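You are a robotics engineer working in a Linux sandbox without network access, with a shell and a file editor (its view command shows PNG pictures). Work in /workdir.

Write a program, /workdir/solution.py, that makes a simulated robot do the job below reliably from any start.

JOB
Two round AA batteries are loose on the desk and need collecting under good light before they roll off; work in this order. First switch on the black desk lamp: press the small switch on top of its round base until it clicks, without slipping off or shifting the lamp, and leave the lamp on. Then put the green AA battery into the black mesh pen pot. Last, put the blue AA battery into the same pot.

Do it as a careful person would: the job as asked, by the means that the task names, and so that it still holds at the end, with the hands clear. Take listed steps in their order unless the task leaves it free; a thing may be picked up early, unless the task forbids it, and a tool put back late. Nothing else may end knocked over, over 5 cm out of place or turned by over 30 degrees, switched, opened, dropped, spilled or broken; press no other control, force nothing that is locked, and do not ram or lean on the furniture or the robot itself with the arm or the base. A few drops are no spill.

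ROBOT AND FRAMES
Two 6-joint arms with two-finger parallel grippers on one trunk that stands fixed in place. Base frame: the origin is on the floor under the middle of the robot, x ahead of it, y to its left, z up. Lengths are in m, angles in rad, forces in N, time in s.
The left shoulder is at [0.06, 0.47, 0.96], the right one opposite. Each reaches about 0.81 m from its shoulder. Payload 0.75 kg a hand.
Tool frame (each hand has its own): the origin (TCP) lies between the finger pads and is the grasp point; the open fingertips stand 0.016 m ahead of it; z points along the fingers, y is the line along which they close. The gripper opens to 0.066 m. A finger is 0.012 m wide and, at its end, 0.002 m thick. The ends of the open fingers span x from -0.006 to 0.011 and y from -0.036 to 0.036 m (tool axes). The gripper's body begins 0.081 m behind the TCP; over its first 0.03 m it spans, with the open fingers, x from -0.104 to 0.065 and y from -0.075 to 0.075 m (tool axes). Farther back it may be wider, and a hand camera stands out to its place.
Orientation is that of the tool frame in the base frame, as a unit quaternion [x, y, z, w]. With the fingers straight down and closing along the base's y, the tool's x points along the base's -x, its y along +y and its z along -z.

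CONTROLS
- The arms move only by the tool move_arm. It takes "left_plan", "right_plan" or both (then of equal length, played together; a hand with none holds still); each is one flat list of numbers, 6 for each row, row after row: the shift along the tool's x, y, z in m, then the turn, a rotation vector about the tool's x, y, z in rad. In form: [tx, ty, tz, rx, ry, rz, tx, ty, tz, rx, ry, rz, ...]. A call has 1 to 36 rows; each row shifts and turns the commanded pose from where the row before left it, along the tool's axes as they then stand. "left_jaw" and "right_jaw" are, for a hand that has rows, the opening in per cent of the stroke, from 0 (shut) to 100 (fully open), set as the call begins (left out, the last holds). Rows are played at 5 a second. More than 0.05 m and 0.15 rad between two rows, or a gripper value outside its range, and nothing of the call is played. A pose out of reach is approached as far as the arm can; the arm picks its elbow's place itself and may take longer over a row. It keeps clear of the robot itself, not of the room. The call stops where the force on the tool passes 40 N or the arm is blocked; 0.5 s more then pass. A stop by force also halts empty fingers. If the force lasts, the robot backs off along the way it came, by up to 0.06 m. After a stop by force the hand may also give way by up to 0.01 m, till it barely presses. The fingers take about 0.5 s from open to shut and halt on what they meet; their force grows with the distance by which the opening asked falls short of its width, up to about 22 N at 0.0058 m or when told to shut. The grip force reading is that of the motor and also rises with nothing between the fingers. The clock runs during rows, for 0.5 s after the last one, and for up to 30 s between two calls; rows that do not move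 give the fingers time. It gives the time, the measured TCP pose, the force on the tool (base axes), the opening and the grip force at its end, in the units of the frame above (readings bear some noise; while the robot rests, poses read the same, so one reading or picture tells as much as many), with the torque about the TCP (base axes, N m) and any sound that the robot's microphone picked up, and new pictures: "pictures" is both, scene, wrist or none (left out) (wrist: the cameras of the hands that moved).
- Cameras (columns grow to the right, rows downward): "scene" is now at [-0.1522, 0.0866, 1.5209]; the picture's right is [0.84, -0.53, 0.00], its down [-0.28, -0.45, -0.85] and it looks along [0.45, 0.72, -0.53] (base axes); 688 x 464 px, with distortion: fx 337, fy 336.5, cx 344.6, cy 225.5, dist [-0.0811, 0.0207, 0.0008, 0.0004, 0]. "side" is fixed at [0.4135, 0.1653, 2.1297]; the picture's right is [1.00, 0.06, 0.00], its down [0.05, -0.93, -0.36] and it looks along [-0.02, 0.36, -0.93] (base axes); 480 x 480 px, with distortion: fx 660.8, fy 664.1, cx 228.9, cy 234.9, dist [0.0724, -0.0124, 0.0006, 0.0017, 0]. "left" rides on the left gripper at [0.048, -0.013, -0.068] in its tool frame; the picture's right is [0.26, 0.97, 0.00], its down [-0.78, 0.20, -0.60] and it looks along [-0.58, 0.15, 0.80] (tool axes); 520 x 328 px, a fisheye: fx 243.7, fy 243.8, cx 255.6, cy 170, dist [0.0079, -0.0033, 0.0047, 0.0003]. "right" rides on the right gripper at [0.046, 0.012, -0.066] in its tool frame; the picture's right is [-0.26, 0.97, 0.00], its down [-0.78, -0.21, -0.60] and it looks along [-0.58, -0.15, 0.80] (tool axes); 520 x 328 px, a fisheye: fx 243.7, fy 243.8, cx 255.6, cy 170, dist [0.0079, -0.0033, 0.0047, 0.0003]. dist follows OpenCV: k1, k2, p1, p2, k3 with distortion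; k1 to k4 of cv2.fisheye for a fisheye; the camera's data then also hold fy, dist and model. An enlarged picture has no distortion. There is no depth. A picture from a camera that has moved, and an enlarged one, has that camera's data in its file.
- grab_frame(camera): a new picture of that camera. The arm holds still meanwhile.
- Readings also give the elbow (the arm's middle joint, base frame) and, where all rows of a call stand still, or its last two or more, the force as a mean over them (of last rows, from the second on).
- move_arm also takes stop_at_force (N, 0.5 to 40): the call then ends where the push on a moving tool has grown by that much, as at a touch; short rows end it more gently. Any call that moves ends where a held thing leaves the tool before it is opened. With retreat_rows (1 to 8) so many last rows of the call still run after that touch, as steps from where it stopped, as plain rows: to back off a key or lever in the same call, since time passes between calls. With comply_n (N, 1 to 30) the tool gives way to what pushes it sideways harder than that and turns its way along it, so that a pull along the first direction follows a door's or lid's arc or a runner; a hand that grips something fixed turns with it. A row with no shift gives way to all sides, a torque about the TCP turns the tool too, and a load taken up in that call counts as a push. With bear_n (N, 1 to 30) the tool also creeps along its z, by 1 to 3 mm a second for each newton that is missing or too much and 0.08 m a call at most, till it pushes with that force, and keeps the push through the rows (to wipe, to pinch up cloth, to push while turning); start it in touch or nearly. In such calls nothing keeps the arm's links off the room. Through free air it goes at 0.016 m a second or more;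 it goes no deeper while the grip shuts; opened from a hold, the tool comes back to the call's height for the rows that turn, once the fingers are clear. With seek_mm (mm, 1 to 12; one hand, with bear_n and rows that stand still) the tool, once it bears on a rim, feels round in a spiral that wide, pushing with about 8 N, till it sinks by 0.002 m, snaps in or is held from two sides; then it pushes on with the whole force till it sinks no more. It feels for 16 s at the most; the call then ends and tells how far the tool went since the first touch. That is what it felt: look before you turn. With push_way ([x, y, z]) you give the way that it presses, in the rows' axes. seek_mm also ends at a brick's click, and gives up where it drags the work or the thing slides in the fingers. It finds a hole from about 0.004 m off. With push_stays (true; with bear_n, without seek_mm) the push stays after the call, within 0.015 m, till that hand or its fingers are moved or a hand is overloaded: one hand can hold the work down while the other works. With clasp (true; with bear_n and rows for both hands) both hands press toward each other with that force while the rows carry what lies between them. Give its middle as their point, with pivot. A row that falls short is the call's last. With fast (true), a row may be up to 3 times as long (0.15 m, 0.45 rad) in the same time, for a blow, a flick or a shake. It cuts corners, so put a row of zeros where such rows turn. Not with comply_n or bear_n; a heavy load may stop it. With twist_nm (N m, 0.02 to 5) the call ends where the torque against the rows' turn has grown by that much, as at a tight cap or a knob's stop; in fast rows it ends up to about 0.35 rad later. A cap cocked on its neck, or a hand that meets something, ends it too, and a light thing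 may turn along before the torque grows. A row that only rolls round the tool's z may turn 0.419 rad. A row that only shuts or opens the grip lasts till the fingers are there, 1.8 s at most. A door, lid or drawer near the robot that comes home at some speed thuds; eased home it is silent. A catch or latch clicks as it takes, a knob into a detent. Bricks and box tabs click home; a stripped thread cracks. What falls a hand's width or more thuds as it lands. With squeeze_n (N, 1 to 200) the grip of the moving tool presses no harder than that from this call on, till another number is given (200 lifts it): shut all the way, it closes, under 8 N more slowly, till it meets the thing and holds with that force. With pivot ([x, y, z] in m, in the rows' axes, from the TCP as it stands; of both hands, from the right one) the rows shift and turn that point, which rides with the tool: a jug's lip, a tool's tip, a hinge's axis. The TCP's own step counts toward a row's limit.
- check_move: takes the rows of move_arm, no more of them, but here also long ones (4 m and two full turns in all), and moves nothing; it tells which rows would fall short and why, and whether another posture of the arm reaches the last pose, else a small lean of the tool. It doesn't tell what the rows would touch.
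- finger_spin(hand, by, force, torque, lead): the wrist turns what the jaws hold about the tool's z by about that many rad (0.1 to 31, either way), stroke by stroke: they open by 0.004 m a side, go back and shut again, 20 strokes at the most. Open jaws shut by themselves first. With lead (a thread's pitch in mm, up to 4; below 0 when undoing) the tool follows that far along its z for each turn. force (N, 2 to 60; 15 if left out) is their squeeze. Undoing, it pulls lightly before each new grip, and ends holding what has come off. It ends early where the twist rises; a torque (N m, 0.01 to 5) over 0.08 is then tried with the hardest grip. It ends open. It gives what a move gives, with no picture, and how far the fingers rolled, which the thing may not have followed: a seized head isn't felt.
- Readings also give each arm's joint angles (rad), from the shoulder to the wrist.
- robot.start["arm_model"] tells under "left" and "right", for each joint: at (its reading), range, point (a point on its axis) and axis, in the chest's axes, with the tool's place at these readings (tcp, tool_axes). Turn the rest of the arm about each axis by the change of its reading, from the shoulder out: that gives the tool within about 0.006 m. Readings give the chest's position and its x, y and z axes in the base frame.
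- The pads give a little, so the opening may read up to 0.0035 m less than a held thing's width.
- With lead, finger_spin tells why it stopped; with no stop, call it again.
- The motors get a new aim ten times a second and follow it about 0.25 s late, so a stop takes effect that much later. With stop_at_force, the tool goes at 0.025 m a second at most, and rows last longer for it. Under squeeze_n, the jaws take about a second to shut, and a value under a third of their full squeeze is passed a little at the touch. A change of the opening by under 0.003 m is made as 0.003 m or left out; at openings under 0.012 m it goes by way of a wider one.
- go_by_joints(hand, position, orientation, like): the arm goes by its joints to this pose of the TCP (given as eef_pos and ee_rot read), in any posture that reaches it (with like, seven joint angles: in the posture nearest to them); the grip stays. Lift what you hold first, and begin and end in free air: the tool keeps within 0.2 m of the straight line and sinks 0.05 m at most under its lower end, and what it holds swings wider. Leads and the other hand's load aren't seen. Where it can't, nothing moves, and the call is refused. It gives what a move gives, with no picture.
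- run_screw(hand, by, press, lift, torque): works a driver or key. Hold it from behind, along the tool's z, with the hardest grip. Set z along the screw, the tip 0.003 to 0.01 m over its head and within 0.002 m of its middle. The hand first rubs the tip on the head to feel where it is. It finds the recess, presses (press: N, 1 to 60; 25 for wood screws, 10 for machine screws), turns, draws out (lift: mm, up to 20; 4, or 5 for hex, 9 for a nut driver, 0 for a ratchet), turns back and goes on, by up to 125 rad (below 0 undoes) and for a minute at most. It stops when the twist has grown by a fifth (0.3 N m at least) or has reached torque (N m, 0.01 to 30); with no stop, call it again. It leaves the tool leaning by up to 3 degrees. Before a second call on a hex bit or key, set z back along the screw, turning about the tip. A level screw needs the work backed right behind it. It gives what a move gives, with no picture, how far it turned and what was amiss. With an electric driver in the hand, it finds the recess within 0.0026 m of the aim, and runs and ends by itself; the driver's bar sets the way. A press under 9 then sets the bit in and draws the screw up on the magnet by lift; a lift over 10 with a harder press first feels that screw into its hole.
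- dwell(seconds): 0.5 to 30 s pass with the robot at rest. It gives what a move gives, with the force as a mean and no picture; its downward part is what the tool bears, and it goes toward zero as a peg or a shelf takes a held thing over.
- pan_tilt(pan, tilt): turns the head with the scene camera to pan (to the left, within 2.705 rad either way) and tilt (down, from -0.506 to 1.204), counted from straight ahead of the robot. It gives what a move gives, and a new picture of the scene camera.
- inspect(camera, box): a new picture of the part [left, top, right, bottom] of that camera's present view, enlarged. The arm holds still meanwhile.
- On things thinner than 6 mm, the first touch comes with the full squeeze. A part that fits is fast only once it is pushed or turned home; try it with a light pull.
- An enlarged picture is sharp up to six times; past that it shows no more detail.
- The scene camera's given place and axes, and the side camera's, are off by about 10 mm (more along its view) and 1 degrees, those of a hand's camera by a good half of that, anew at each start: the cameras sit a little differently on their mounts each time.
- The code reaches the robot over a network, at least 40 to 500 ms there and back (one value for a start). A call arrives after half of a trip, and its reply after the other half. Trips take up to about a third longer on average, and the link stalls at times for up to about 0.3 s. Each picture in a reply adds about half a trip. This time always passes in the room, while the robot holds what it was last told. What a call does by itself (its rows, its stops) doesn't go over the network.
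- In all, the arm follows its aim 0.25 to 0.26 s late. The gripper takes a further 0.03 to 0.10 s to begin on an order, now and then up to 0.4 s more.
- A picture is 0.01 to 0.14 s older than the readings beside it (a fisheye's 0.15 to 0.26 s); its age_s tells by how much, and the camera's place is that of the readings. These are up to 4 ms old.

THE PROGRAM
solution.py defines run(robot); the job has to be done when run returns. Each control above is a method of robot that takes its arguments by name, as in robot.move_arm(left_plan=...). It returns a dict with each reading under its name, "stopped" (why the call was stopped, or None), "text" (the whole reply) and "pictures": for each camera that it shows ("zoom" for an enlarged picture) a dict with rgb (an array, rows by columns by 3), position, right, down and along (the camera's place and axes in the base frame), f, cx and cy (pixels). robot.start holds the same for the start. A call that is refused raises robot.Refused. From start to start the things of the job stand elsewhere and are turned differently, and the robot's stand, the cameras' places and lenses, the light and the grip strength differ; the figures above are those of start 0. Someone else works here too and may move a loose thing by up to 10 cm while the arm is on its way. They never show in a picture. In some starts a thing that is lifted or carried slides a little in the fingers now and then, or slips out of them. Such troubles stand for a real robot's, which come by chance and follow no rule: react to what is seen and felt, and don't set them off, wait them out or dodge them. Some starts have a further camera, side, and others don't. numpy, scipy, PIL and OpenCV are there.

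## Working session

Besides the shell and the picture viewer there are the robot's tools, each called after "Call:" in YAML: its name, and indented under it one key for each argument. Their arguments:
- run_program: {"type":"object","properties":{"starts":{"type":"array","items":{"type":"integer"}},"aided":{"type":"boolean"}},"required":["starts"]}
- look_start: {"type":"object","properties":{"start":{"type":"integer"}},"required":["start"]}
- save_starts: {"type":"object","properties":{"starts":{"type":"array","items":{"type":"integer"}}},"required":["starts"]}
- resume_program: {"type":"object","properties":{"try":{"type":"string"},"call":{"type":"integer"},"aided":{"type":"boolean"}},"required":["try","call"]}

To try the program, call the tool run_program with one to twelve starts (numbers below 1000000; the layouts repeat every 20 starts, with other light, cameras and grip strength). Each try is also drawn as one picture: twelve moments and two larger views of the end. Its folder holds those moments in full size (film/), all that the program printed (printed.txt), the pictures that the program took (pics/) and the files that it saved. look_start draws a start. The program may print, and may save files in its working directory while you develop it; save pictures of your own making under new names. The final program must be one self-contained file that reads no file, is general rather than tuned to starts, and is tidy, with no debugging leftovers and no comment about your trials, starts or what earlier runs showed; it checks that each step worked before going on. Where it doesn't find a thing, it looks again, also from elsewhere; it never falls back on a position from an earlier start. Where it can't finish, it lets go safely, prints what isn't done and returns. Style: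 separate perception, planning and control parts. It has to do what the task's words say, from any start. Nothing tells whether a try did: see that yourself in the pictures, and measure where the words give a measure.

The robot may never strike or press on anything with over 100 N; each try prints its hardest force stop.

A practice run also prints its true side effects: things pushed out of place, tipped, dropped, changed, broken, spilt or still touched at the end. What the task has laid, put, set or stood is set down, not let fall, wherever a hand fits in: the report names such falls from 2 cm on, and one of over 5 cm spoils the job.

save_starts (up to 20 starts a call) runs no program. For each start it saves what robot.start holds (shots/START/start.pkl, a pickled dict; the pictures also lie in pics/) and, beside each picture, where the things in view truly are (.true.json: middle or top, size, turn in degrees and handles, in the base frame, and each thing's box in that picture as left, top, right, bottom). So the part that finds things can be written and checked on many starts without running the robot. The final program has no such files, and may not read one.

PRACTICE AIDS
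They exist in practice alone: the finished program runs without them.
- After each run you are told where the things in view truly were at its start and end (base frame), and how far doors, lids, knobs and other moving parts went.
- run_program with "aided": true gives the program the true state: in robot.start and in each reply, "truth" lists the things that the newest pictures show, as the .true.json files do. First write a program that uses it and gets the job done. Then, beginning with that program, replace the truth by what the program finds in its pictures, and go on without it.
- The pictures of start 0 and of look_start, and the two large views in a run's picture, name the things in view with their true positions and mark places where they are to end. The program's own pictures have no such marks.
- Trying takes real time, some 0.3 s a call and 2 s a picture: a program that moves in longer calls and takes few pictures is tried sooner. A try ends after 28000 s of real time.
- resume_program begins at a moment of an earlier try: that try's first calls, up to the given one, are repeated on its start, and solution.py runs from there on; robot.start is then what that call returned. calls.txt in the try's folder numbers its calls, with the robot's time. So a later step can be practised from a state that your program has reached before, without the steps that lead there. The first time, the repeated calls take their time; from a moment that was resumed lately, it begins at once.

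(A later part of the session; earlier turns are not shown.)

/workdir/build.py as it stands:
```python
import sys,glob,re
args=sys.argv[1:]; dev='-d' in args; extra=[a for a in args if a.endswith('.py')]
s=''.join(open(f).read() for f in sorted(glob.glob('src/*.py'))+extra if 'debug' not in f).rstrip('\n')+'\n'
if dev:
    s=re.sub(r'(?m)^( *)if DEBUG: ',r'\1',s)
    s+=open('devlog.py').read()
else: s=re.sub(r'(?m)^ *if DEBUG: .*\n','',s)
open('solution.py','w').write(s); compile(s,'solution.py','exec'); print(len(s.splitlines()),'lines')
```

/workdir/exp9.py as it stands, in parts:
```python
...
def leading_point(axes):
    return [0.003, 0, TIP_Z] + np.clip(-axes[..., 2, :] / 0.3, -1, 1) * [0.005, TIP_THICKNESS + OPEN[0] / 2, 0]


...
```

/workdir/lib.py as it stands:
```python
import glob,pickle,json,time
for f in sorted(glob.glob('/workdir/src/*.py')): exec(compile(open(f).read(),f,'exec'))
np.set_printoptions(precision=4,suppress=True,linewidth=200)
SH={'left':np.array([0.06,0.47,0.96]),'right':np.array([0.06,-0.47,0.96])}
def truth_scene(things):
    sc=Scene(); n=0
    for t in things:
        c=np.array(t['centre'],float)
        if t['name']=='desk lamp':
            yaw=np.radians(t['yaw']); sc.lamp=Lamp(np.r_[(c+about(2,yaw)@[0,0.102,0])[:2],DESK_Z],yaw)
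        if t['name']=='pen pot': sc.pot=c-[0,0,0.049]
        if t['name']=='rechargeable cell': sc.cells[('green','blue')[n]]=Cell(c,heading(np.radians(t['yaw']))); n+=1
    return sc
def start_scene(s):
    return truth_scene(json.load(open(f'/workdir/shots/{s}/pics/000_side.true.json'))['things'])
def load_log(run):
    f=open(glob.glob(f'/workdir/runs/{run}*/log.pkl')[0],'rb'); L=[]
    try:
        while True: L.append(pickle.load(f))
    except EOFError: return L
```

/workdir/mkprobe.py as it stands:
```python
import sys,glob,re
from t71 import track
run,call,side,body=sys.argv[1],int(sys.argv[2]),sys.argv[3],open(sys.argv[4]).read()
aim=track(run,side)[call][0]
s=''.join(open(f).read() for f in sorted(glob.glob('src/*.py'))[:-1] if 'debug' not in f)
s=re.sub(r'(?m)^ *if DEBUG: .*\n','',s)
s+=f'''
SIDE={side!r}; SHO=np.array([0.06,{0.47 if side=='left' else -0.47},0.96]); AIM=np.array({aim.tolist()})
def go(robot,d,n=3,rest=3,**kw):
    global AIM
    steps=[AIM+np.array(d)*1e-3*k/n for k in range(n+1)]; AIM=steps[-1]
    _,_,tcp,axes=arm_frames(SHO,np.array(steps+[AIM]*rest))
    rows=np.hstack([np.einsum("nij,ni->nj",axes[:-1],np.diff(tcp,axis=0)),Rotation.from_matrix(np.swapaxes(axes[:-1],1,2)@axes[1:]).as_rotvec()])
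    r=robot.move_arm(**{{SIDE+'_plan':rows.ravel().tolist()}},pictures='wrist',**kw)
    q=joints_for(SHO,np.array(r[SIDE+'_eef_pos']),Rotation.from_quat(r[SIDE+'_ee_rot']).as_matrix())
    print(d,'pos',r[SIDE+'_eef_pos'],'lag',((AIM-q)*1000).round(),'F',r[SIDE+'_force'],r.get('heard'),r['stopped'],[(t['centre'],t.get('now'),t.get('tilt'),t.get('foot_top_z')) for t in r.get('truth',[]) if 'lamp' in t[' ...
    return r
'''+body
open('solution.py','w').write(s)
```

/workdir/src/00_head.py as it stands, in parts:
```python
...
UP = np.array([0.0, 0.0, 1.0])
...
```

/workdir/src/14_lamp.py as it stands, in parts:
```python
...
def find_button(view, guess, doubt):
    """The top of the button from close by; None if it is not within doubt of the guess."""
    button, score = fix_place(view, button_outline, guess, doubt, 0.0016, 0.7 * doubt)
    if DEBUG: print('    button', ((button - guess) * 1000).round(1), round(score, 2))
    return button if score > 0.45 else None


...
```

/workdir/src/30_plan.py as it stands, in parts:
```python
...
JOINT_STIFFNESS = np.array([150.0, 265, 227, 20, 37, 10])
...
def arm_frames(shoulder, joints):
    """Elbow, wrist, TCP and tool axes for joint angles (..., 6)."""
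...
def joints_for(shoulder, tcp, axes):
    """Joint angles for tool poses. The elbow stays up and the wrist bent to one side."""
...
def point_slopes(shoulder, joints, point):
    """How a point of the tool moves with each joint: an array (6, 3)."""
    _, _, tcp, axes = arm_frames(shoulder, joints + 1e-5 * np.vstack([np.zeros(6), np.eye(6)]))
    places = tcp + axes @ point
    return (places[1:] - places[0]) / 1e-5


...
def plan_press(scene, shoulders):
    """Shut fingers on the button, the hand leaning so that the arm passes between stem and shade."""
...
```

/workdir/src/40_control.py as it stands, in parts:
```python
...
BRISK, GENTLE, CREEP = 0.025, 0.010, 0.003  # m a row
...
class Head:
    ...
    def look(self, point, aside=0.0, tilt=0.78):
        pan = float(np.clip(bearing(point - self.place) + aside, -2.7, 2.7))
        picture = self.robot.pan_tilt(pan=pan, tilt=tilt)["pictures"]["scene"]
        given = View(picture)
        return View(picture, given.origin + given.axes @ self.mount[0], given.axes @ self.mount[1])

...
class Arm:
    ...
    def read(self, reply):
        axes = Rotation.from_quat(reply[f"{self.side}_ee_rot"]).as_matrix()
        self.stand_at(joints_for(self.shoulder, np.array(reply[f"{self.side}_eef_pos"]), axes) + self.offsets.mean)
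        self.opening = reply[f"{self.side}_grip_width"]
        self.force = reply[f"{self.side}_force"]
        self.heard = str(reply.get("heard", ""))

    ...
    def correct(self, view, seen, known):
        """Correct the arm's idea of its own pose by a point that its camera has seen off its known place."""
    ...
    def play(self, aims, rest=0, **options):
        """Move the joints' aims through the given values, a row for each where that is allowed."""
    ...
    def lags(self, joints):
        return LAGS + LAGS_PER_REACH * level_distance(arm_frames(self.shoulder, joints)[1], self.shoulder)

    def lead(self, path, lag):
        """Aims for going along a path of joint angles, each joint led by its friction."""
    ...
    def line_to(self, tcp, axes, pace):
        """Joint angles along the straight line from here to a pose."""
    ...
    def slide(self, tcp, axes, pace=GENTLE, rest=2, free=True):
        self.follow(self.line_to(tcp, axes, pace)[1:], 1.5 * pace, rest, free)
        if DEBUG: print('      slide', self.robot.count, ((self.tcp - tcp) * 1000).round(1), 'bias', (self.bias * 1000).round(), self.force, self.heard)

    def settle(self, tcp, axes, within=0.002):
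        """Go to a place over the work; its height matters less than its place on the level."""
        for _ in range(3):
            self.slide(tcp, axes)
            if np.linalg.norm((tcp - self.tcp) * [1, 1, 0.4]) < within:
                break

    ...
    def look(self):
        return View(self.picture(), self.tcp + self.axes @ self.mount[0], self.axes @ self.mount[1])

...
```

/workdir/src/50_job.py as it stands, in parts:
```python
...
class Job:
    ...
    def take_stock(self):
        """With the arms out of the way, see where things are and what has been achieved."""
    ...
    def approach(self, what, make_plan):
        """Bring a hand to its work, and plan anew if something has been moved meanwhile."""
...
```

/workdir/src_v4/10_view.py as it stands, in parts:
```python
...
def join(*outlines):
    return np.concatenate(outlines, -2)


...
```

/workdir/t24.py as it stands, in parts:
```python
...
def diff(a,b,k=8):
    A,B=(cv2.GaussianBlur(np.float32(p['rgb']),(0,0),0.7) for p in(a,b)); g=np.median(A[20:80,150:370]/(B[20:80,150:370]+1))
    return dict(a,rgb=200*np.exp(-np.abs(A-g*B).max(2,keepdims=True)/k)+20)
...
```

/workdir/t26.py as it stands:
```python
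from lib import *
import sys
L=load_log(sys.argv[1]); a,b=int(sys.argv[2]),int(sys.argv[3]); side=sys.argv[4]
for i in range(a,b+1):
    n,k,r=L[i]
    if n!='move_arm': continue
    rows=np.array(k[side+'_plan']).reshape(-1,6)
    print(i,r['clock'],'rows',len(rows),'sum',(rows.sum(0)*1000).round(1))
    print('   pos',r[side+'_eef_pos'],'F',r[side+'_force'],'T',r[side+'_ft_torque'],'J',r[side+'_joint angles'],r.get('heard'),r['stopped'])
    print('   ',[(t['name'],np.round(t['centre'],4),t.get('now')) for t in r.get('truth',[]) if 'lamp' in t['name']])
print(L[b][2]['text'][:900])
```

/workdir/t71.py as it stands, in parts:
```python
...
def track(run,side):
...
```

Call:
run_program:
  starts: [121,120,69,127]
  aided: true

```text
start 121: the program ran to its end; ended at 563 s after 343 calls; force stops 0; side effects: none; picture: runs/045_start121/film.png
truly, at the start (base frame, m): desk lamp switch middle [0.517, -0.177, 0.782], slid to -0.0 (shut 0.0, open 0.002); rechargeable cell middle [0.32, 0.079, 0.767], turned 99.0 degrees; pen pot middle [0.493, 0.063, 0.809], turned -119.0 degrees; rechargeable cell middle [0.386, 0.014, 0.767], turned -48.0 degrees; desk lamp middle [0.47, -0.249, 0.988], turned 0.0 degrees; notebook middle [0.61, 0.24, 0.766], turned -2.0 degrees
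truly, at the end (base frame, m): desk lamp switch middle [0.52, -0.173, 0.782], slid to -0.0 (shut 0.0, open 0.002); rechargeable cell middle [0.32, 0.079, 0.767], turned 99.0 degrees; pen pot middle [0.493, 0.063, 0.809], turned -119.0 degrees; rechargeable cell middle [0.386, 0.014, 0.767], turned -48.0 degrees; desk lamp middle [0.473, -0.246, 0.988], turned 0.0 degrees; space key middle [0.777, -0.274, 0.784], slid to -0.0 (shut 0.0, open 0.004); menu key middle [0.757, -0.324, 0.784], slid to -0.0 (shut 0.0, open 0.004); opt key middle [0.8, -0.216, 0.784], slid to -0.0 (shut 0.0, open 0.004); m key middle [0.787, -0.3, 0.784], slid to -0.0 (shut 0.0, open 0.004); comma key middle [0.78, -0.318, 0.784], slid to -0.0 (shut 0.0, open 0.004); dot key middle [0.773, -0.336, 0.784], slid to -0.0 (shut 0.0, open 0.004); slash key middle [0.766, -0.354, 0.784], slid to -0.0 (shut 0.0, open 0.004); water bowl middle [0.71, 0.053, 0.786], turned -90.0 degrees; right shift key middle [0.757, -0.378, 0.784], slid to -0.0 (shut 0.0, open 0.004); control key middle [0.827, -0.15, 0.784], slid to -0.0 (shut 0.0, open 0.004); j key middle [0.809, -0.299, 0.783], slid to -0.0 (shut 0.0, open 0.004)
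truly, parts that move: desk lamp switch slides from 0 (shut) to 2 (open) mm: -0 at the start, -0 to 2 on the way, -0 at the end; menu key slides from 0 (shut) to 4 (open) mm: -0 at the start, -0 to -0 on the way, -0 at the end; down key slides from 0 (shut) to 4 (open) mm: -0 at the start, -0 to -0 on the way, -0 at the end; space key slides from 0 (shut) to 4 (open) mm: -0 at the start, -0 to -0 on the way, -0 at the end; slash key slides from 0 (shut) to 4 (open) mm: -0 at the start, -0 to -0 on the way, -0 at the end; right shift key slides from 0 (shut) to 4 (open) mm: -0 at the start, -0 to -0 on the way, -0 at the end; dot key slides from 0 (shut) to 4 (open) mm: -0 at the start, -0 to -0 on the way, -0 at the end; comma key slides from 0 (shut) to 4 (open) mm: -0 at the start, -0 to -0 on the way, -0 at the end
Done 0 . . . . . . . . . . . . . . . [4.8 3.7 5.8]
Done 1 . . 3:5 . . . . . . . . . . . . [ 5.2  4.7 11.3]
Done 2 . . . . . . . . . . . . . . . [ 5.5  4.9 10.2]
Done 3 . . . . . . . . . . . . . . . [ 6.5  3.7 14.4]

start 120: the program ran to its end; ended at 513 s after 341 calls; force stops 0; side effects: none; picture: runs/045_start120/film.png
truly, at the start (base frame, m): desk lamp switch middle [0.632, 0.594, 0.782], slid to -0.0 (shut 0.0, open 0.002); rechargeable cell middle [0.265, 0.822, 0.767], turned 158.0 degrees; pen pot middle [0.479, 0.771, 0.809], turned 79.0 degrees; rechargeable cell middle [0.411, 0.555, 0.767], turned 103.0 degrees
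truly, at the end (base frame, m): desk lamp switch middle [0.632, 0.594, 0.782], slid to -0.0 (shut 0.0, open 0.002); rechargeable cell middle [0.265, 0.822, 0.767], turned 158.0 degrees; pen pot middle [0.479, 0.771, 0.809], turned 79.0 degrees; rechargeable cell middle [0.411, 0.555, 0.767], turned 103.0 degrees; desk lamp middle [0.65, 0.51, 0.988], turned 45.0 degrees; space key middle [0.885, 0.71, 0.784], slid to -0.0 (shut 0.0, open 0.004); menu key middle [0.906, 0.66, 0.784], slid to -0.0 (shut 0.0, open 0.004); fn key middle [0.914, 0.642, 0.784], slid to -0.0 (shut 0.0, open 0.004); right control key middle [0.921, 0.625, 0.784], slid to -0.0 (shut 0.0, open 0.004); opt key middle [0.86, 0.767, 0.784], slid to -0.0 (shut 0.0, open 0.004); left key middle [0.931, 0.603, 0.784], slid to -0.0 (shut 0.0, open 0.004); alt key middle [0.85, 0.789, 0.784], slid to -0.0 (shut 0.0, open 0.004); sys key middle [0.841, 0.811, 0.784], slid to -0.0 (shut 0.0, open 0.004); right key middle [0.946, 0.568, 0.784], slid to -0.0 (shut 0.0, open 0.004); water bowl middle [0.606, 0.893, 0.786], turned -45.0 degrees; keyboard middle [0.934, 0.733, 0.766], turned -67.0 degrees
truly, parts that move: desk lamp switch slides from 0 (shut) to 2 (open) mm: -0 at the start, -0 to 2 on the way, -0 at the end; space key slides from 0 (shut) to 4 (open) mm: -0 at the start, -0 to -0 on the way, -0 at the end; right shift key slides from 0 (shut) to 4 (open) mm: -0 at the start, -0 to -0 on the way, -0 at the end; opt key slides from 0 (shut) to 4 (open) mm: -0 at the start, -0 to -0 on the way, -0 at the end; enter key slides from 0 (shut) to 4 (open) mm: -0 at the start, -0 to -0 on the way, -0 at the end; alt key slides from 0 (shut) to 4 (open) mm: -0 at the start, -0 to -0 on the way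, -0 at the end; sys key slides from 0 (shut) to 4 (open) mm: -0 at the start, -0 to -0 on the way, -0 at the end; backspace key slides from 0 (shut) to 4 (open) mm: -0 at the start, -0 to -0 on the way, -0 at the end
Done 0 . . . . . . . . . . . . . . . [3.6 5.3 7.6]
Done 1 . . . . . . . . . . . . . . . [ 5.1  4.5 14.5]
Done 2 . . . . . . . . . . . . . . . [ 5.   5.6 12.9]
Done 3 . . . . . . . . . . . . . . . [ 6.4  1.8 17.9]

start 69: the program ran to its end; ended at 533 s after 338 calls; force stops 0; side effects: none; picture: runs/045_start69/film.png
truly, at the start (base frame, m): desk lamp switch middle [0.467, -0.227, 0.782], slid to -0.0 (shut 0.0, open 0.002); rechargeable cell middle [0.258, -0.002, 0.767], turned 153.0 degrees; pen pot middle [0.488, 0.041, 0.809], turned -140.0 degrees; rechargeable cell middle [0.326, 0.043, 0.767], turned -148.0 degrees; desk lamp middle [0.42, -0.299, 0.988], turned 0.0 degrees; notebook middle [0.56, 0.19, 0.766], turned -2.0 degrees; sponge middle [0.55, 0.34, 0.776]; water bowl middle [0.66, 0.003, 0.786], turned -90.0 degrees
truly, at the end (base frame, m): desk lamp switch middle [0.474, -0.222, 0.782], slid to -0.0 (shut 0.0, open 0.002); rechargeable cell middle [0.258, -0.002, 0.767], turned 153.0 degrees; pen pot middle [0.488, 0.041, 0.809], turned -140.0 degrees; rechargeable cell middle [0.326, 0.043, 0.767], turned -148.0 degrees; desk lamp middle [0.429, -0.295, 0.988], turned 1.0 degrees; space key middle [0.728, -0.323, 0.784], slid to -0.0 (shut 0.0, open 0.004); menu key middle [0.707, -0.374, 0.784], slid to -0.0 (shut 0.0, open 0.004); fn key middle [0.7, -0.392, 0.784], slid to -0.0 (shut 0.0, open 0.004); opt key middle [0.75, -0.266, 0.784], slid to -0.0 (shut 0.0, open 0.004); right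 control key middle [0.693, -0.41, 0.784], slid to -0.0 (shut 0.0, open 0.004); alt key middle [0.759, -0.244, 0.784], slid to -0.0 (shut 0.0, open 0.004); left key middle [0.685, -0.432, 0.784], slid to -0.0 (shut 0.0, open 0.004); m key middle [0.737, -0.35, 0.784], slid to -0.0 (shut 0.0, open 0.004); n key middle [0.744, -0.333, 0.784], slid to -0.0 (shut 0.0, open 0.004); comma key middle [0.73, -0.368, 0.784], slid to -0.0 (shut 0.0, open 0.004); b key middle [0.751, -0.315, 0.784], slid to -0.0 (shut 0.0, open 0.004)
truly, parts that move: desk lamp switch slides from 0 (shut) to 2 (open) mm: -0 at the start, -0 to 2 on the way, -0 at the end; fn key slides from 0 (shut) to 4 (open) mm: -0 at the start, -0 to -0 on the way, -0 at the end; right control key slides from 0 (shut) to 4 (open) mm: -0 at the start, -0 to -0 on the way, -0 at the end; menu key slides from 0 (shut) to 4 (open) mm: -0 at the start, -0 to -0 on the way, -0 at the end; left key slides from 0 (shut) to 4 (open) mm: -0 at the start, -0 to -0 on the way, -0 at the end; down key slides from 0 (shut) to 4 (open) mm: -0 at the start, -0 to -0 on the way, -0 at the end; right key slides from 0 (shut) to 4 (open) mm: -0 at the start, -0 to -0 on the way, -0 at the end; space key slides from 0 (shut) to 4 (open) mm: -0 at the start, -0 to -0 on the way, -0 at the end
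Done 0 . . . . . . . . . . . . . . . [6.1 4.8 6.4]
Done 1 . . . . . . . . . . . . . . . [ 7.6  4.9 10.8]
Done 2 . . . 0:1 0:1 . . . . . 0:1 0:1 . . . [ 7.3  4.9 10.1]
Done 3 . . . . . . . 0:1 0:1 0:1 . . 0:1 . . [ 6.5  3.6 12.3]

start 127: the program ran to its end; ended at 67 s after 39 calls; force stops 1, the hardest at 40 N; side effects: lamp switch is still touched; picture: runs/045_start127/film.png
truly, at the start (base frame, m): desk lamp switch middle [0.467, -0.177, 0.782], slid to -0.0 (shut 0.0, open 0.002); rechargeable cell middle [0.404, 0.139, 0.767], turned -90.0 degrees; pen pot middle [0.493, 0.059, 0.809], turned -6.0 degrees; rechargeable cell middle [0.357, 0.078, 0.767], turned 176.0 degrees; desk lamp middle [0.42, -0.249, 0.988], turned 0.0 degrees; notebook middle [0.56, 0.24, 0.766], turned -2.0 degrees
truly, at the end (base frame, m): desk lamp switch middle [0.467, -0.178, 0.782], slid to 0.0001 (shut 0.0, open 0.002); rechargeable cell middle [0.404, 0.139, 0.767], turned -90.0 degrees; pen pot middle [0.493, 0.059, 0.809], turned -6.0 degrees; rechargeable cell middle [0.357, 0.078, 0.767], turned 176.0 degrees; desk lamp middle [0.42, -0.25, 0.988], turned 0.0 degrees; space key middle [0.728, -0.273, 0.784], slid to -0.0 (shut 0.0, open 0.004); menu key middle [0.707, -0.324, 0.784], slid to -0.0 (shut 0.0, open 0.004); fn key middle [0.7, -0.342, 0.784], slid to -0.0 (shut 0.0, open 0.004); right control key middle [0.693, -0.36, 0.784], slid to -0.0 (shut 0.0, open 0.004); left key middle [0.685, -0.382, 0.784], slid to -0.0 (shut 0.0, open 0.004); comma key middle [0.73, -0.318, 0.784], slid to -0.0 (shut 0.0, open 0.004); down key middle [0.678, -0.4, 0.784], slid to -0.0 (shut 0.0, open 0.004); sys key middle [0.768, -0.171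, 0.784], slid to -0.0 (shut 0.0, open 0.004); right shift key middle [0.707, -0.378, 0.784], slid to -0.0 (shut 0.0, open 0.004); right key middle [0.671, -0.417, 0.784], slid to -0.0 (shut 0.0, open 0.004); water bowl middle [0.66, 0.053, 0.786], turned -90.0 degrees
truly, parts that move: desk lamp switch slides from 0 (shut) to 2 (open) mm: -0 at the start, -0 to 0.1 on the way, 0.1 at the end; right control key slides from 0 (shut) to 4 (open) mm: -0 at the start, -0 to -0 on the way, -0 at the end; fn key slides from 0 (shut) to 4 (open) mm: -0 at the start, -0 to -0 on the way, -0 at the end; left key slides from 0 (shut) to 4 (open) mm: -0 at the start, -0 to -0 on the way, -0 at the end; menu key slides from 0 (shut) to 4 (open) mm: -0 at the start, -0 to -0 on the way, -0 at the end; down key slides from 0 (shut) to 4 (open) mm: -0 at the start, -0 to -0 on the way, -0 at the end; right key slides from 0 (shut) to 4 (open) mm: -0 at the start, -0 to -0 on the way, -0 at the end; space key slides from 0 (shut) to 4 (open) mm: -0 at the start, -0 to -0 on the way, -0 at the end
Done STOP 0
```

```bash
cd /workdir && tail -12 runs/045_start127/debug.txt | cut -c1-200; python3 t71.py 045_start127 33 40 right; python3 t26.py 045_start127 36 39 right | cut -c1-420 | head -12; grep "press . " runs/045_start121/debug.txt | head -12
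```

```text
    blue [-4.3 -0.3 -0. ] misfit 0.3
    shine [134. 215.]
    button [ 8.1 -4.1  9.1] 0.89
      offsets [ 0.5  0.6  0.3 -1.2 -0.  -0.1] tcp moved [-6.5  2.  -6.5]
      slide 34 [ 0.5  0.4 -2.5] bias [ 1. -9.  2. 11.  4. -0.] [-10.4, -7.7, 6.0] 
    button [ 2.7  0.1 -2.4] 0.91
      offsets [ 0.9  0.1  0.6 -0.5 -0.6  1. ] tcp moved [-2.   0.8  1.8]
      slide 36 [-1.5  0.8 -0.2] bias [-6. -7. -2. -4.  8.  6.] [-10.1, -6.1, 7.3] 
    button [0.4 0.3 0.4] 0.77
      offsets [ 0.9  0.1  0.7 -0.5 -0.7  0.9] tcp moved [-0.4 -0.2 -0.4]
      slide 38 [ 2.5 -0.3  0.4] bias [-4. -9. -2. -1.  8.  6.] [-8.4, -3.7, 6.8] 
Done STOP 0
34 q [0.52  0.439 2.133 2.398 0.382 1.888] lag [  1.   6.  -3.  27.  -5. -24.] tau [ 0.1 -1.5  2.7 -0.4  0.  -0.1] [-10.4  -7.7   6. ]
36 q [0.497 0.484 2.12  2.42  0.421 1.833] lag [ -9.  10.  -9.   4.   5. -14.] tau [ 0.3 -1.5  2.7 -0.4 -0.4 -0.1] [-10.1  -6.1   7.3]
38 q [0.486 0.495 2.109 2.406 0.431 1.839] lag [ -6.   7.  -3.   7.   5. -16.] tau [ 0.8 -1.7  1.8 -0.4 -0.1 -0.1] [-8.4 -3.7  6.8]
39 q [0.488 0.533 2.111 2.459 0.457 1.777] lag [ -3.  17.  11.   1. -25. -11.] tau [ 0.3 -1.  -0.9  0.1  0.6  0.1] [0.4 1.1 1.5]
36 63.1 rows 5 sum [ 10.1  10.2   8.9  14.5   0.5 -16.2]
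   pos [0.4666, -0.1883, 0.8147] F [-10.1, -6.1, 7.3] T [-0.42, 0.2, -0.03] J [0.497, 0.483, 0.0, 2.121, 2.424, 0.417, 1.829] None None
    [('desk lamp switch', array([ 0.467, -0.177,  0.782]), -0.0), ('desk lamp', array([ 0.42 , -0.249,  0.988]), None)]
38 64.8 rows 4 sum [ 1.7  1.   1.3  4.7 -2.7 -0.7]
   pos [0.471, -0.1894, 0.8137] F [-8.4, -3.7, 6.8] T [-0.4, 0.13, -0.08] J [0.487, 0.496, 0.0, 2.11, 2.412, 0.431, 1.833] None None
    [('desk lamp switch', array([ 0.467, -0.177,  0.782]), -0.0), ('desk lamp', array([ 0.42 , -0.249,  0.988]), None)]
39 67.2 rows 10 sum [ -8.5  27.5   8.1 -53.9  -9.1  -0.2]
   pos [0.4691, -0.1899, 0.7998] F [0.4, 1.1, 1.5] T [0.19, -0.08, -0.02] J [0.489, 0.532, 0.0, 2.11, 2.461, 0.456, 1.775] click stopped in row 9 (right hand): the force on the tool passed its limit at 40 N (the readings are from after the stop); the commanded pose is now the measured one
    [('desk lamp switch', array([ 0.467, -0.178,  0.782]), 0.0), ('desk lamp', array([ 0.42 , -0.25 ,  0.988]), None)]
clock: 67.2
left_eef_pos: [0.2108, 0.4664, 1.2424]
left_ee_rot: [0.003, 0.985, 0.001, 0.17]
press 0 low [ 0.8 -2.  -4.1] up [5.5 2.5 3.7] 0 [5.5 2.5 3.7] [0.0, 2.0, -6.4]
press 1 low [ 1.3 -2.8 -3.7] up [ 6.   3.9 11.1] 0 [ 6.   3.9 11.1] [-0.2, 1.0, -9.4]
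press 2 low [-0.2 -2.1 -4.1] up [4.7 3.  7.4] 0 [4.7 3.  7.4] [0.7, -0.1, -7.5]
press 3 low [-1.5 -1.1 -3.6] up [ 6.8  3.1 15.2] 0 [ 6.8  3.1 15.2] [0.2, -0.7, -8.5]
press 0 low [-1.5 -0.9 -4.3] up [6.  3.1 6.5] 0 [6.  3.1 6.5] [2.1, -0.7, -7.8]
press 1 low [ 0.7 -3.3 -3.8] up [ 5.3  2.8 10.2] 0 [ 5.3  2.8 10.2] [0.2, 2.2, -7.8]
press 2 low [-2.2 -2.2 -4.2] up [ 5.8  4.9 12.2] 0 [ 5.8  4.9 12.2] [-0.3, 0.6, -7.5]
press 3 low [-1.3 -0.3 -4.2] up [ 4.9  3.8 14. ] 0 [ 4.9  3.8 14. ] [2.5, 1.3, -8.5]
press 0 low [-0.6 -2.4 -3.9] up [4.9 2.6 3.9] 0 [4.9 2.6 3.9] [0.3, 0.0, -6.6]
press 1 low [-0.5  0.4 -4.1] up [ 0.6  0.8 -2. ] 3 [2.8 3.  3.3] [-2.5, -1.4, -19.0]
press 2 low [-1.6 -1.  -6.1] up [ 6.7  6.3 10.8] 0 [ 6.7  6.3 10.8] [4.4, 2.2, -8.0]
press 3 low [-0.9 -1.6 -6.3] up [ 7.1  3.8 12.3] 0 [ 7.1  3.8 12.3] [0.7, 0.1, -8.7]
```

```bash
cd /workdir && cat > p2.py <<'EOF'
def run(robot):
    q=np.array([0.384,0.619,1.895,1.974,0.455,2.419])
    _,_,tcp,axes=arm_frames(SHO,q)
    n=point_slopes(SHO,q,leading_point(axes))@-UP/JOINT_STIFFNESS*1000
    outer=n*[0,0,1,1,1,1]; inner=n-outer
    print(n.round(1))
    E=np.array(EASED)
    multi(robot,STYLE(E,inner,outer))
    for k in range(3): multi(robot,[-2*outer,0*outer])
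def multi(robot,ds):
    global AIM
    steps=[AIM]+[AIM+np.array(d)*1e-3 for d in ds] if not getattr(multi,'later',0) else [AIM,AIM+ds[0]*1e-3,AIM+ds[0]*1e-3]
    multi.later=1; AIM=steps[-1]
    _,_,tcp,axes=arm_frames(SHO,np.array(steps))
    rows=np.hstack([np.einsum("nij,ni->nj",axes[:-1],np.diff(tcp,axis=0)),Rotation.from_matrix(np.swapaxes(axes[:-1],1,2)@axes[1:]).as_rotvec()])
    r=robot.move_arm(**{SIDE+'_plan':rows.ravel().tolist()},pictures='wrist')
    q=joints_for(SHO,np.array(r[SIDE+'_eef_pos']),Rotation.from_quat(r[SIDE+'_ee_rot']).as_matrix())
    print('pos',r[SIDE+'_eef_pos'],'lag',((AIM-q)*1000).round(),'F',r[SIDE+'_force'],r.get('heard'),r['stopped'],[(t['centre'],t.get('now')) for t in r.get('truth',[]) if 'switch' in t['name']])
EOF
python3 - <<'EOF'
from t71 import *
T=track('044_start121','right')
q=T[41][1]; _,_,tcp,axes=arm_frames(SH['right'],q)
n=point_slopes(SH['right'],q,leading_point(axes))@-UP/JOINT_STIFFNESS*1000
E=(T[42][0]-T[41][0])*1000+6*n*[0,0,1,1,1,1]
print(n,E,T[41][2]['right_eef_pos'],T[42][2]['right_eef_pos'])
open('p2a.py','w').write(open('p2.py').read()+f"EASED={E.round(2).tolist()}\nSTYLE=lambda E,i,o:[E-4*i-f*o for f in (0,2,4,6)]\n")
open('p2b.py','w').write(open('p2.py').read()+f"EASED={E.round(2).tolist()}\nSTYLE=lambda E,i,o:[-3*(i+o)]+[E-f*o for f in (0,2,4,6)]\n")
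open('p2c.py','w').write(open('p2.py').read()+f"EASED={E.round(2).tolist()}\nSTYLE=lambda E,i,o:[-3*(i+o)]+[E-2*f*i-f*o/2 for f in (0,2,4,6)]\n")
EOF
python3 mkprobe.py 044_start121 41 right p2b.py
```

```text
[ 0.      2.0509  1.4134 -2.4416 -3.2091  0.3057] [  0.7355 -41.2949 -15.025    7.9059   8.5149  -0.5126] [0.5229, -0.1957, 0.8019] [0.5246, -0.1944, 0.8034]
```

Call:
resume_program:
  try: "044_start121"
  call: 41
  aided: true

```text
start 121: the program ran to its end; ended at 82 s after 4 calls; force stops 0; side effects: lamp switch is still touched; picture: runs/046_start121/film.png
truly, at the start (base frame, m): desk lamp switch middle [0.517, -0.177, 0.782], slid to -0.0 (shut 0.0, open 0.002); rechargeable cell middle [0.32, 0.079, 0.767], turned 99.0 degrees; pen pot middle [0.493, 0.063, 0.809], turned -119.0 degrees; rechargeable cell middle [0.386, 0.014, 0.767], turned -48.0 degrees; desk lamp middle [0.47, -0.249, 0.988], turned 0.0 degrees; notebook middle [0.61, 0.24, 0.766], turned -2.0 degrees
truly, at the end (base frame, m): desk lamp switch middle [0.521, -0.174, 0.788], slid to -0.0 (shut 0.0, open 0.002); rechargeable cell middle [0.32, 0.079, 0.767], turned 99.0 degrees; pen pot middle [0.493, 0.063, 0.809], turned -119.0 degrees; rechargeable cell middle [0.386, 0.014, 0.767], turned -48.0 degrees; desk lamp middle [0.468, -0.262, 0.986], turned 0.0 degrees; space key middle [0.777, -0.274, 0.784], slid to -0.0 (shut 0.0, open 0.004); menu key middle [0.757, -0.324, 0.784], slid to -0.0 (shut 0.0, open 0.004); m key middle [0.787, -0.3, 0.784], slid to -0.0 (shut 0.0, open 0.004); comma key middle [0.78, -0.318, 0.784], slid to -0.0 (shut 0.0, open 0.004); dot key middle [0.773, -0.336, 0.784], slid to -0.0 (shut 0.0, open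 0.004); slash key middle [0.766, -0.354, 0.784], slid to -0.0 (shut 0.0, open 0.004); water bowl middle [0.71, 0.053, 0.786], turned -90.0 degrees; right shift key middle [0.757, -0.378, 0.784], slid to -0.0 (shut 0.0, open 0.004); control key middle [0.827, -0.15, 0.784], slid to -0.0 (shut 0.0, open 0.004); j key middle [0.809, -0.299, 0.783], slid to -0.0 (shut 0.0, open 0.004); k key middle [0.801, -0.316, 0.783], slid to -0.0 (shut 0.0, open 0.004)
truly, parts that move: desk lamp switch slides from 0 (shut) to 2 (open) mm: -0 at the start, -0 to 1.6 on the way, -0 at the end; menu key slides from 0 (shut) to 4 (open) mm: -0 at the start, -0 to -0 on the way, -0 at the end; down key slides from 0 (shut) to 4 (open) mm: -0 at the start, -0 to -0 on the way, -0 at the end; right key slides from 0 (shut) to 4 (open) mm: -0 at the start, -0 to -0 on the way, -0 at the end; space key slides from 0 (shut) to 4 (open) mm: -0 at the start, -0 to -0 on the way, -0 at the end; slash key slides from 0 (shut) to 4 (open) mm: -0 at the start, -0 to -0 on the way, -0 at the end; right shift key slides from 0 (shut) to 4 (open) mm: -0 at the start, -0 to -0 on the way, -0 at the end; dot key slides from 0 (shut) to 4 (open) mm: -0 at the start, -0 to -0 on the way, -0 at the end
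[ 0.   2.1  1.4 -2.4 -3.2  0.3]
pos [0.5248, -0.1947, 0.8039] lag [ -1. -29. -11.  23.  14. -13.] F [-5.7, -3.6, -0.4] None None [([0.518, -0.177, 0.783], -0.0)]
pos [0.5254, -0.1941, 0.8049] lag [  1. -30. -12.  27.  11. -13.] F [-9.0, -5.5, -6.7] None None [([0.518, -0.176, 0.784], -0.0)]
pos [0.5258, -0.194, 0.8056] lag [  1. -30. -16.  22.  15. -10.] F [-11.3, -7.7, -6.6] None None [([0.519, -0.176, 0.785], -0.0)]
pos [0.5278, -0.1928, 0.8087] lag [  4. -30. -13.  26.  10. -10.] F [-17.3, -8.8, -2.9] None None [([0.52, -0.174, 0.788], -0.0)]
```

```bash
cd /workdir && python3 mkprobe.py 044_start121 41 right p2a.py
```

```text
(no output)
```

Call:
resume_program:
  try: "044_start121"
  call: 41
  aided: true

```text
start 121: the program ran to its end; ended at 82 s after 4 calls; force stops 0; side effects: none; picture: runs/047_start121/film.png
truly, at the start (base frame, m): desk lamp switch middle [0.517, -0.177, 0.782], slid to -0.0 (shut 0.0, open 0.002); rechargeable cell middle [0.32, 0.079, 0.767], turned 99.0 degrees; pen pot middle [0.493, 0.063, 0.809], turned -119.0 degrees; rechargeable cell middle [0.386, 0.014, 0.767], turned -48.0 degrees; desk lamp middle [0.47, -0.249, 0.988], turned 0.0 degrees; notebook middle [0.61, 0.24, 0.766], turned -2.0 degrees
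truly, at the end (base frame, m): desk lamp switch middle [0.517, -0.177, 0.782], slid to -0.0 (shut 0.0, open 0.002); rechargeable cell middle [0.32, 0.079, 0.767], turned 99.0 degrees; pen pot middle [0.493, 0.063, 0.809], turned -119.0 degrees; rechargeable cell middle [0.386, 0.014, 0.767], turned -48.0 degrees; desk lamp middle [0.47, -0.249, 0.988], turned 0.0 degrees; space key middle [0.777, -0.274, 0.784], slid to -0.0 (shut 0.0, open 0.004); menu key middle [0.757, -0.324, 0.784], slid to -0.0 (shut 0.0, open 0.004); fn key middle [0.75, -0.342, 0.784], slid to -0.0 (shut 0.0, open 0.004); right control key middle [0.743, -0.36, 0.784], slid to -0.0 (shut 0.0, open 0.004); left key middle [0.735, -0.382, 0.784], slid to -0.0 (shut 0.0, open 0.004); water bowl middle [0.71, 0.053, 0.786], turned -90.0 degrees; down key middle [0.728, -0.4, 0.784], slid to -0.0 (shut 0.0, open 0.004); right shift key middle [0.757, -0.378, 0.784], slid to -0.0 (shut 0.0, open 0.004); right key middle [0.721, -0.417, 0.784], slid to -0.0 (shut 0.0, open 0.004); import key middle [0.836, -0.125, 0.784], slid to -0.0 (shut 0.0, open 0.004); shift key middle [0.841, -0.165, 0.784], slid to -0.0 (shut 0.0, open 0.004)
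truly, parts that move: desk lamp switch slides from 0 (shut) to 2 (open) mm: -0 at the start, -0 to 1.6 on the way, -0 at the end; space key slides from 0 (shut) to 4 (open) mm: -0 at the start, -0 to -0 on the way, -0 at the end; menu key slides from 0 (shut) to 4 (open) mm: -0 at the start, -0 to -0 on the way, -0 at the end; fn key slides from 0 (shut) to 4 (open) mm: -0 at the start, -0 to -0 on the way, -0 at the end; right control key slides from 0 (shut) to 4 (open) mm: -0 at the start, -0 to -0 on the way, -0 at the end; left key slides from 0 (shut) to 4 (open) mm: -0 at the start, -0 to -0 on the way, -0 at the end; down key slides from 0 (shut) to 4 (open) mm: -0 at the start, -0 to -0 on the way, -0 at the end; right key slides from 0 (shut) to 4 (open) mm: -0 at the start, -0 to -0 on the way, -0 at the end
[ 0.   2.1  1.4 -2.4 -3.2  0.3]
pos [0.5278, -0.1903, 0.8125] lag [ -4. -29.  -5.   7.   1. -14.] F [-1.4, 1.3, -7.5] None None [([0.517, -0.177, 0.782], -0.0)]
pos [0.5301, -0.1888, 0.8151] lag [ -3. -30.  -0.  10.   2. -21.] F [-1.0, 0.2, -6.8] None None [([0.517, -0.177, 0.782], -0.0)]
pos [0.5306, -0.1881, 0.8167] lag [ -3. -28.  -1.  19.   7. -30.] F [-1.2, 0.5, -9.3] None None [([0.517, -0.177, 0.782], -0.0)]
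pos [0.5329, -0.1864, 0.8204] lag [ -4. -28.  -3. -13.   2.   4.] F [0.8, 1.2, -5.1] None None [([0.517, -0.177, 0.782], -0.0)]
```

```bash
cd /workdir && cat > exp14.py <<'EOF'


COUNT = 120
OVER = 2


def run(robot):
    job = Job(robot)
    job.take_stock()
    random = np.random.default_rng(2)
    arm, plan = job.approach("the lamp's switch", lambda: plan_press(job.scene, job.shoulders))
    button = job.scene.lamp.button
    point = leading_point(plan.axes)
    first = True
    out, ups = {}, {}
    def truth():
        return np.array([t['centre'] for t in robot.last_truth if t['name'] == 'desk lamp switch'][0])
    def tip():
        return (arm.tcp + arm.axes @ point - button) * 1000
    for i in range(COUNT + 1):
        try:
            if i % 4 == 0:
                for doubt, step in ((0.04, plan.hover), (0.015, 0.013 * UP), (0.012, 0.011 * UP))[2 * (not first):]:
                    view = arm.look()
                    seen = find_button(view, button, doubt)
                    if seen is not None:
                        arm.correct(view, seen, button)
                    arm.settle(plan.tcp + step, plan.axes, within=0.003)
                if not first:
                    out[style].append("|%d " % round(1000 * np.linalg.norm(truth() - was)))
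                first, was = False, truth()
            if i == COUNT:
                break
            style = i // 4 % 3
            tcp = plan.tcp - 0.001 * UP + np.r_[random.uniform(-0.001, 0.001, 2), 0]
            path = arm.line_to(tcp, plan.axes, CREEP)
            down = arm.lead(path, arm.aim - arm.joints)
            newton = point_slopes(arm.shoulder, path[-1], point) @ -UP / JOINT_STIFFNESS
            outer = newton * [0, 0, 1, 1, 1, 1]
            inner = newton - outer
            arm.play(down)
            force = 0
            while "click" not in arm.heard and force < 10:
                force += 1
                arm.play([down[-1] + force * newton], 1)
            arm.play([down[-1] + (force + OVER) * newton], 1)
            low = tip()
            eased = path[-1] + arm.bias + np.where(newton < 0, *arm.lags(path[-1]))
            if style == 0:
                arm.play([down[-1]] + [eased - f * outer for f in (0, 2, 4, 6)])
            elif style == 1:
                arm.play([eased - 4 * inner - f * outer for f in (0, 2, 4, 6)])
            else:
                arm.play([eased - 7 * inner - f * outer for f in (0, 1, 2, 3)])
            up, again = tip(), "click" in arm.heard
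            n = 0
            while tip()[2] < 2 and n < 6:
                n += 1
                arm.play([arm.aim - 2 * outer], 1)
            print("press", style, force, 'low', low.round(1), 'up', up.round(1), n, tip().round(1), arm.force)
            out.setdefault(style, []).append("C" if again else str(n) if n else ".")
            ups.setdefault(style, []).append(up)
            arm.settle(plan.tcp + 0.012 * UP, plan.axes, within=0.003)
        except Trouble as t:
            print("Done STOP", style, i)
            arm.slide(plan.tcp + 0.012 * UP, plan.axes)
    for s, r in out.items():
        print("Done", s, "".join(r), np.median(ups[s], 0).round(1))
EOF
python3 build.py -d exp14.py
```

```text
1704 lines
```

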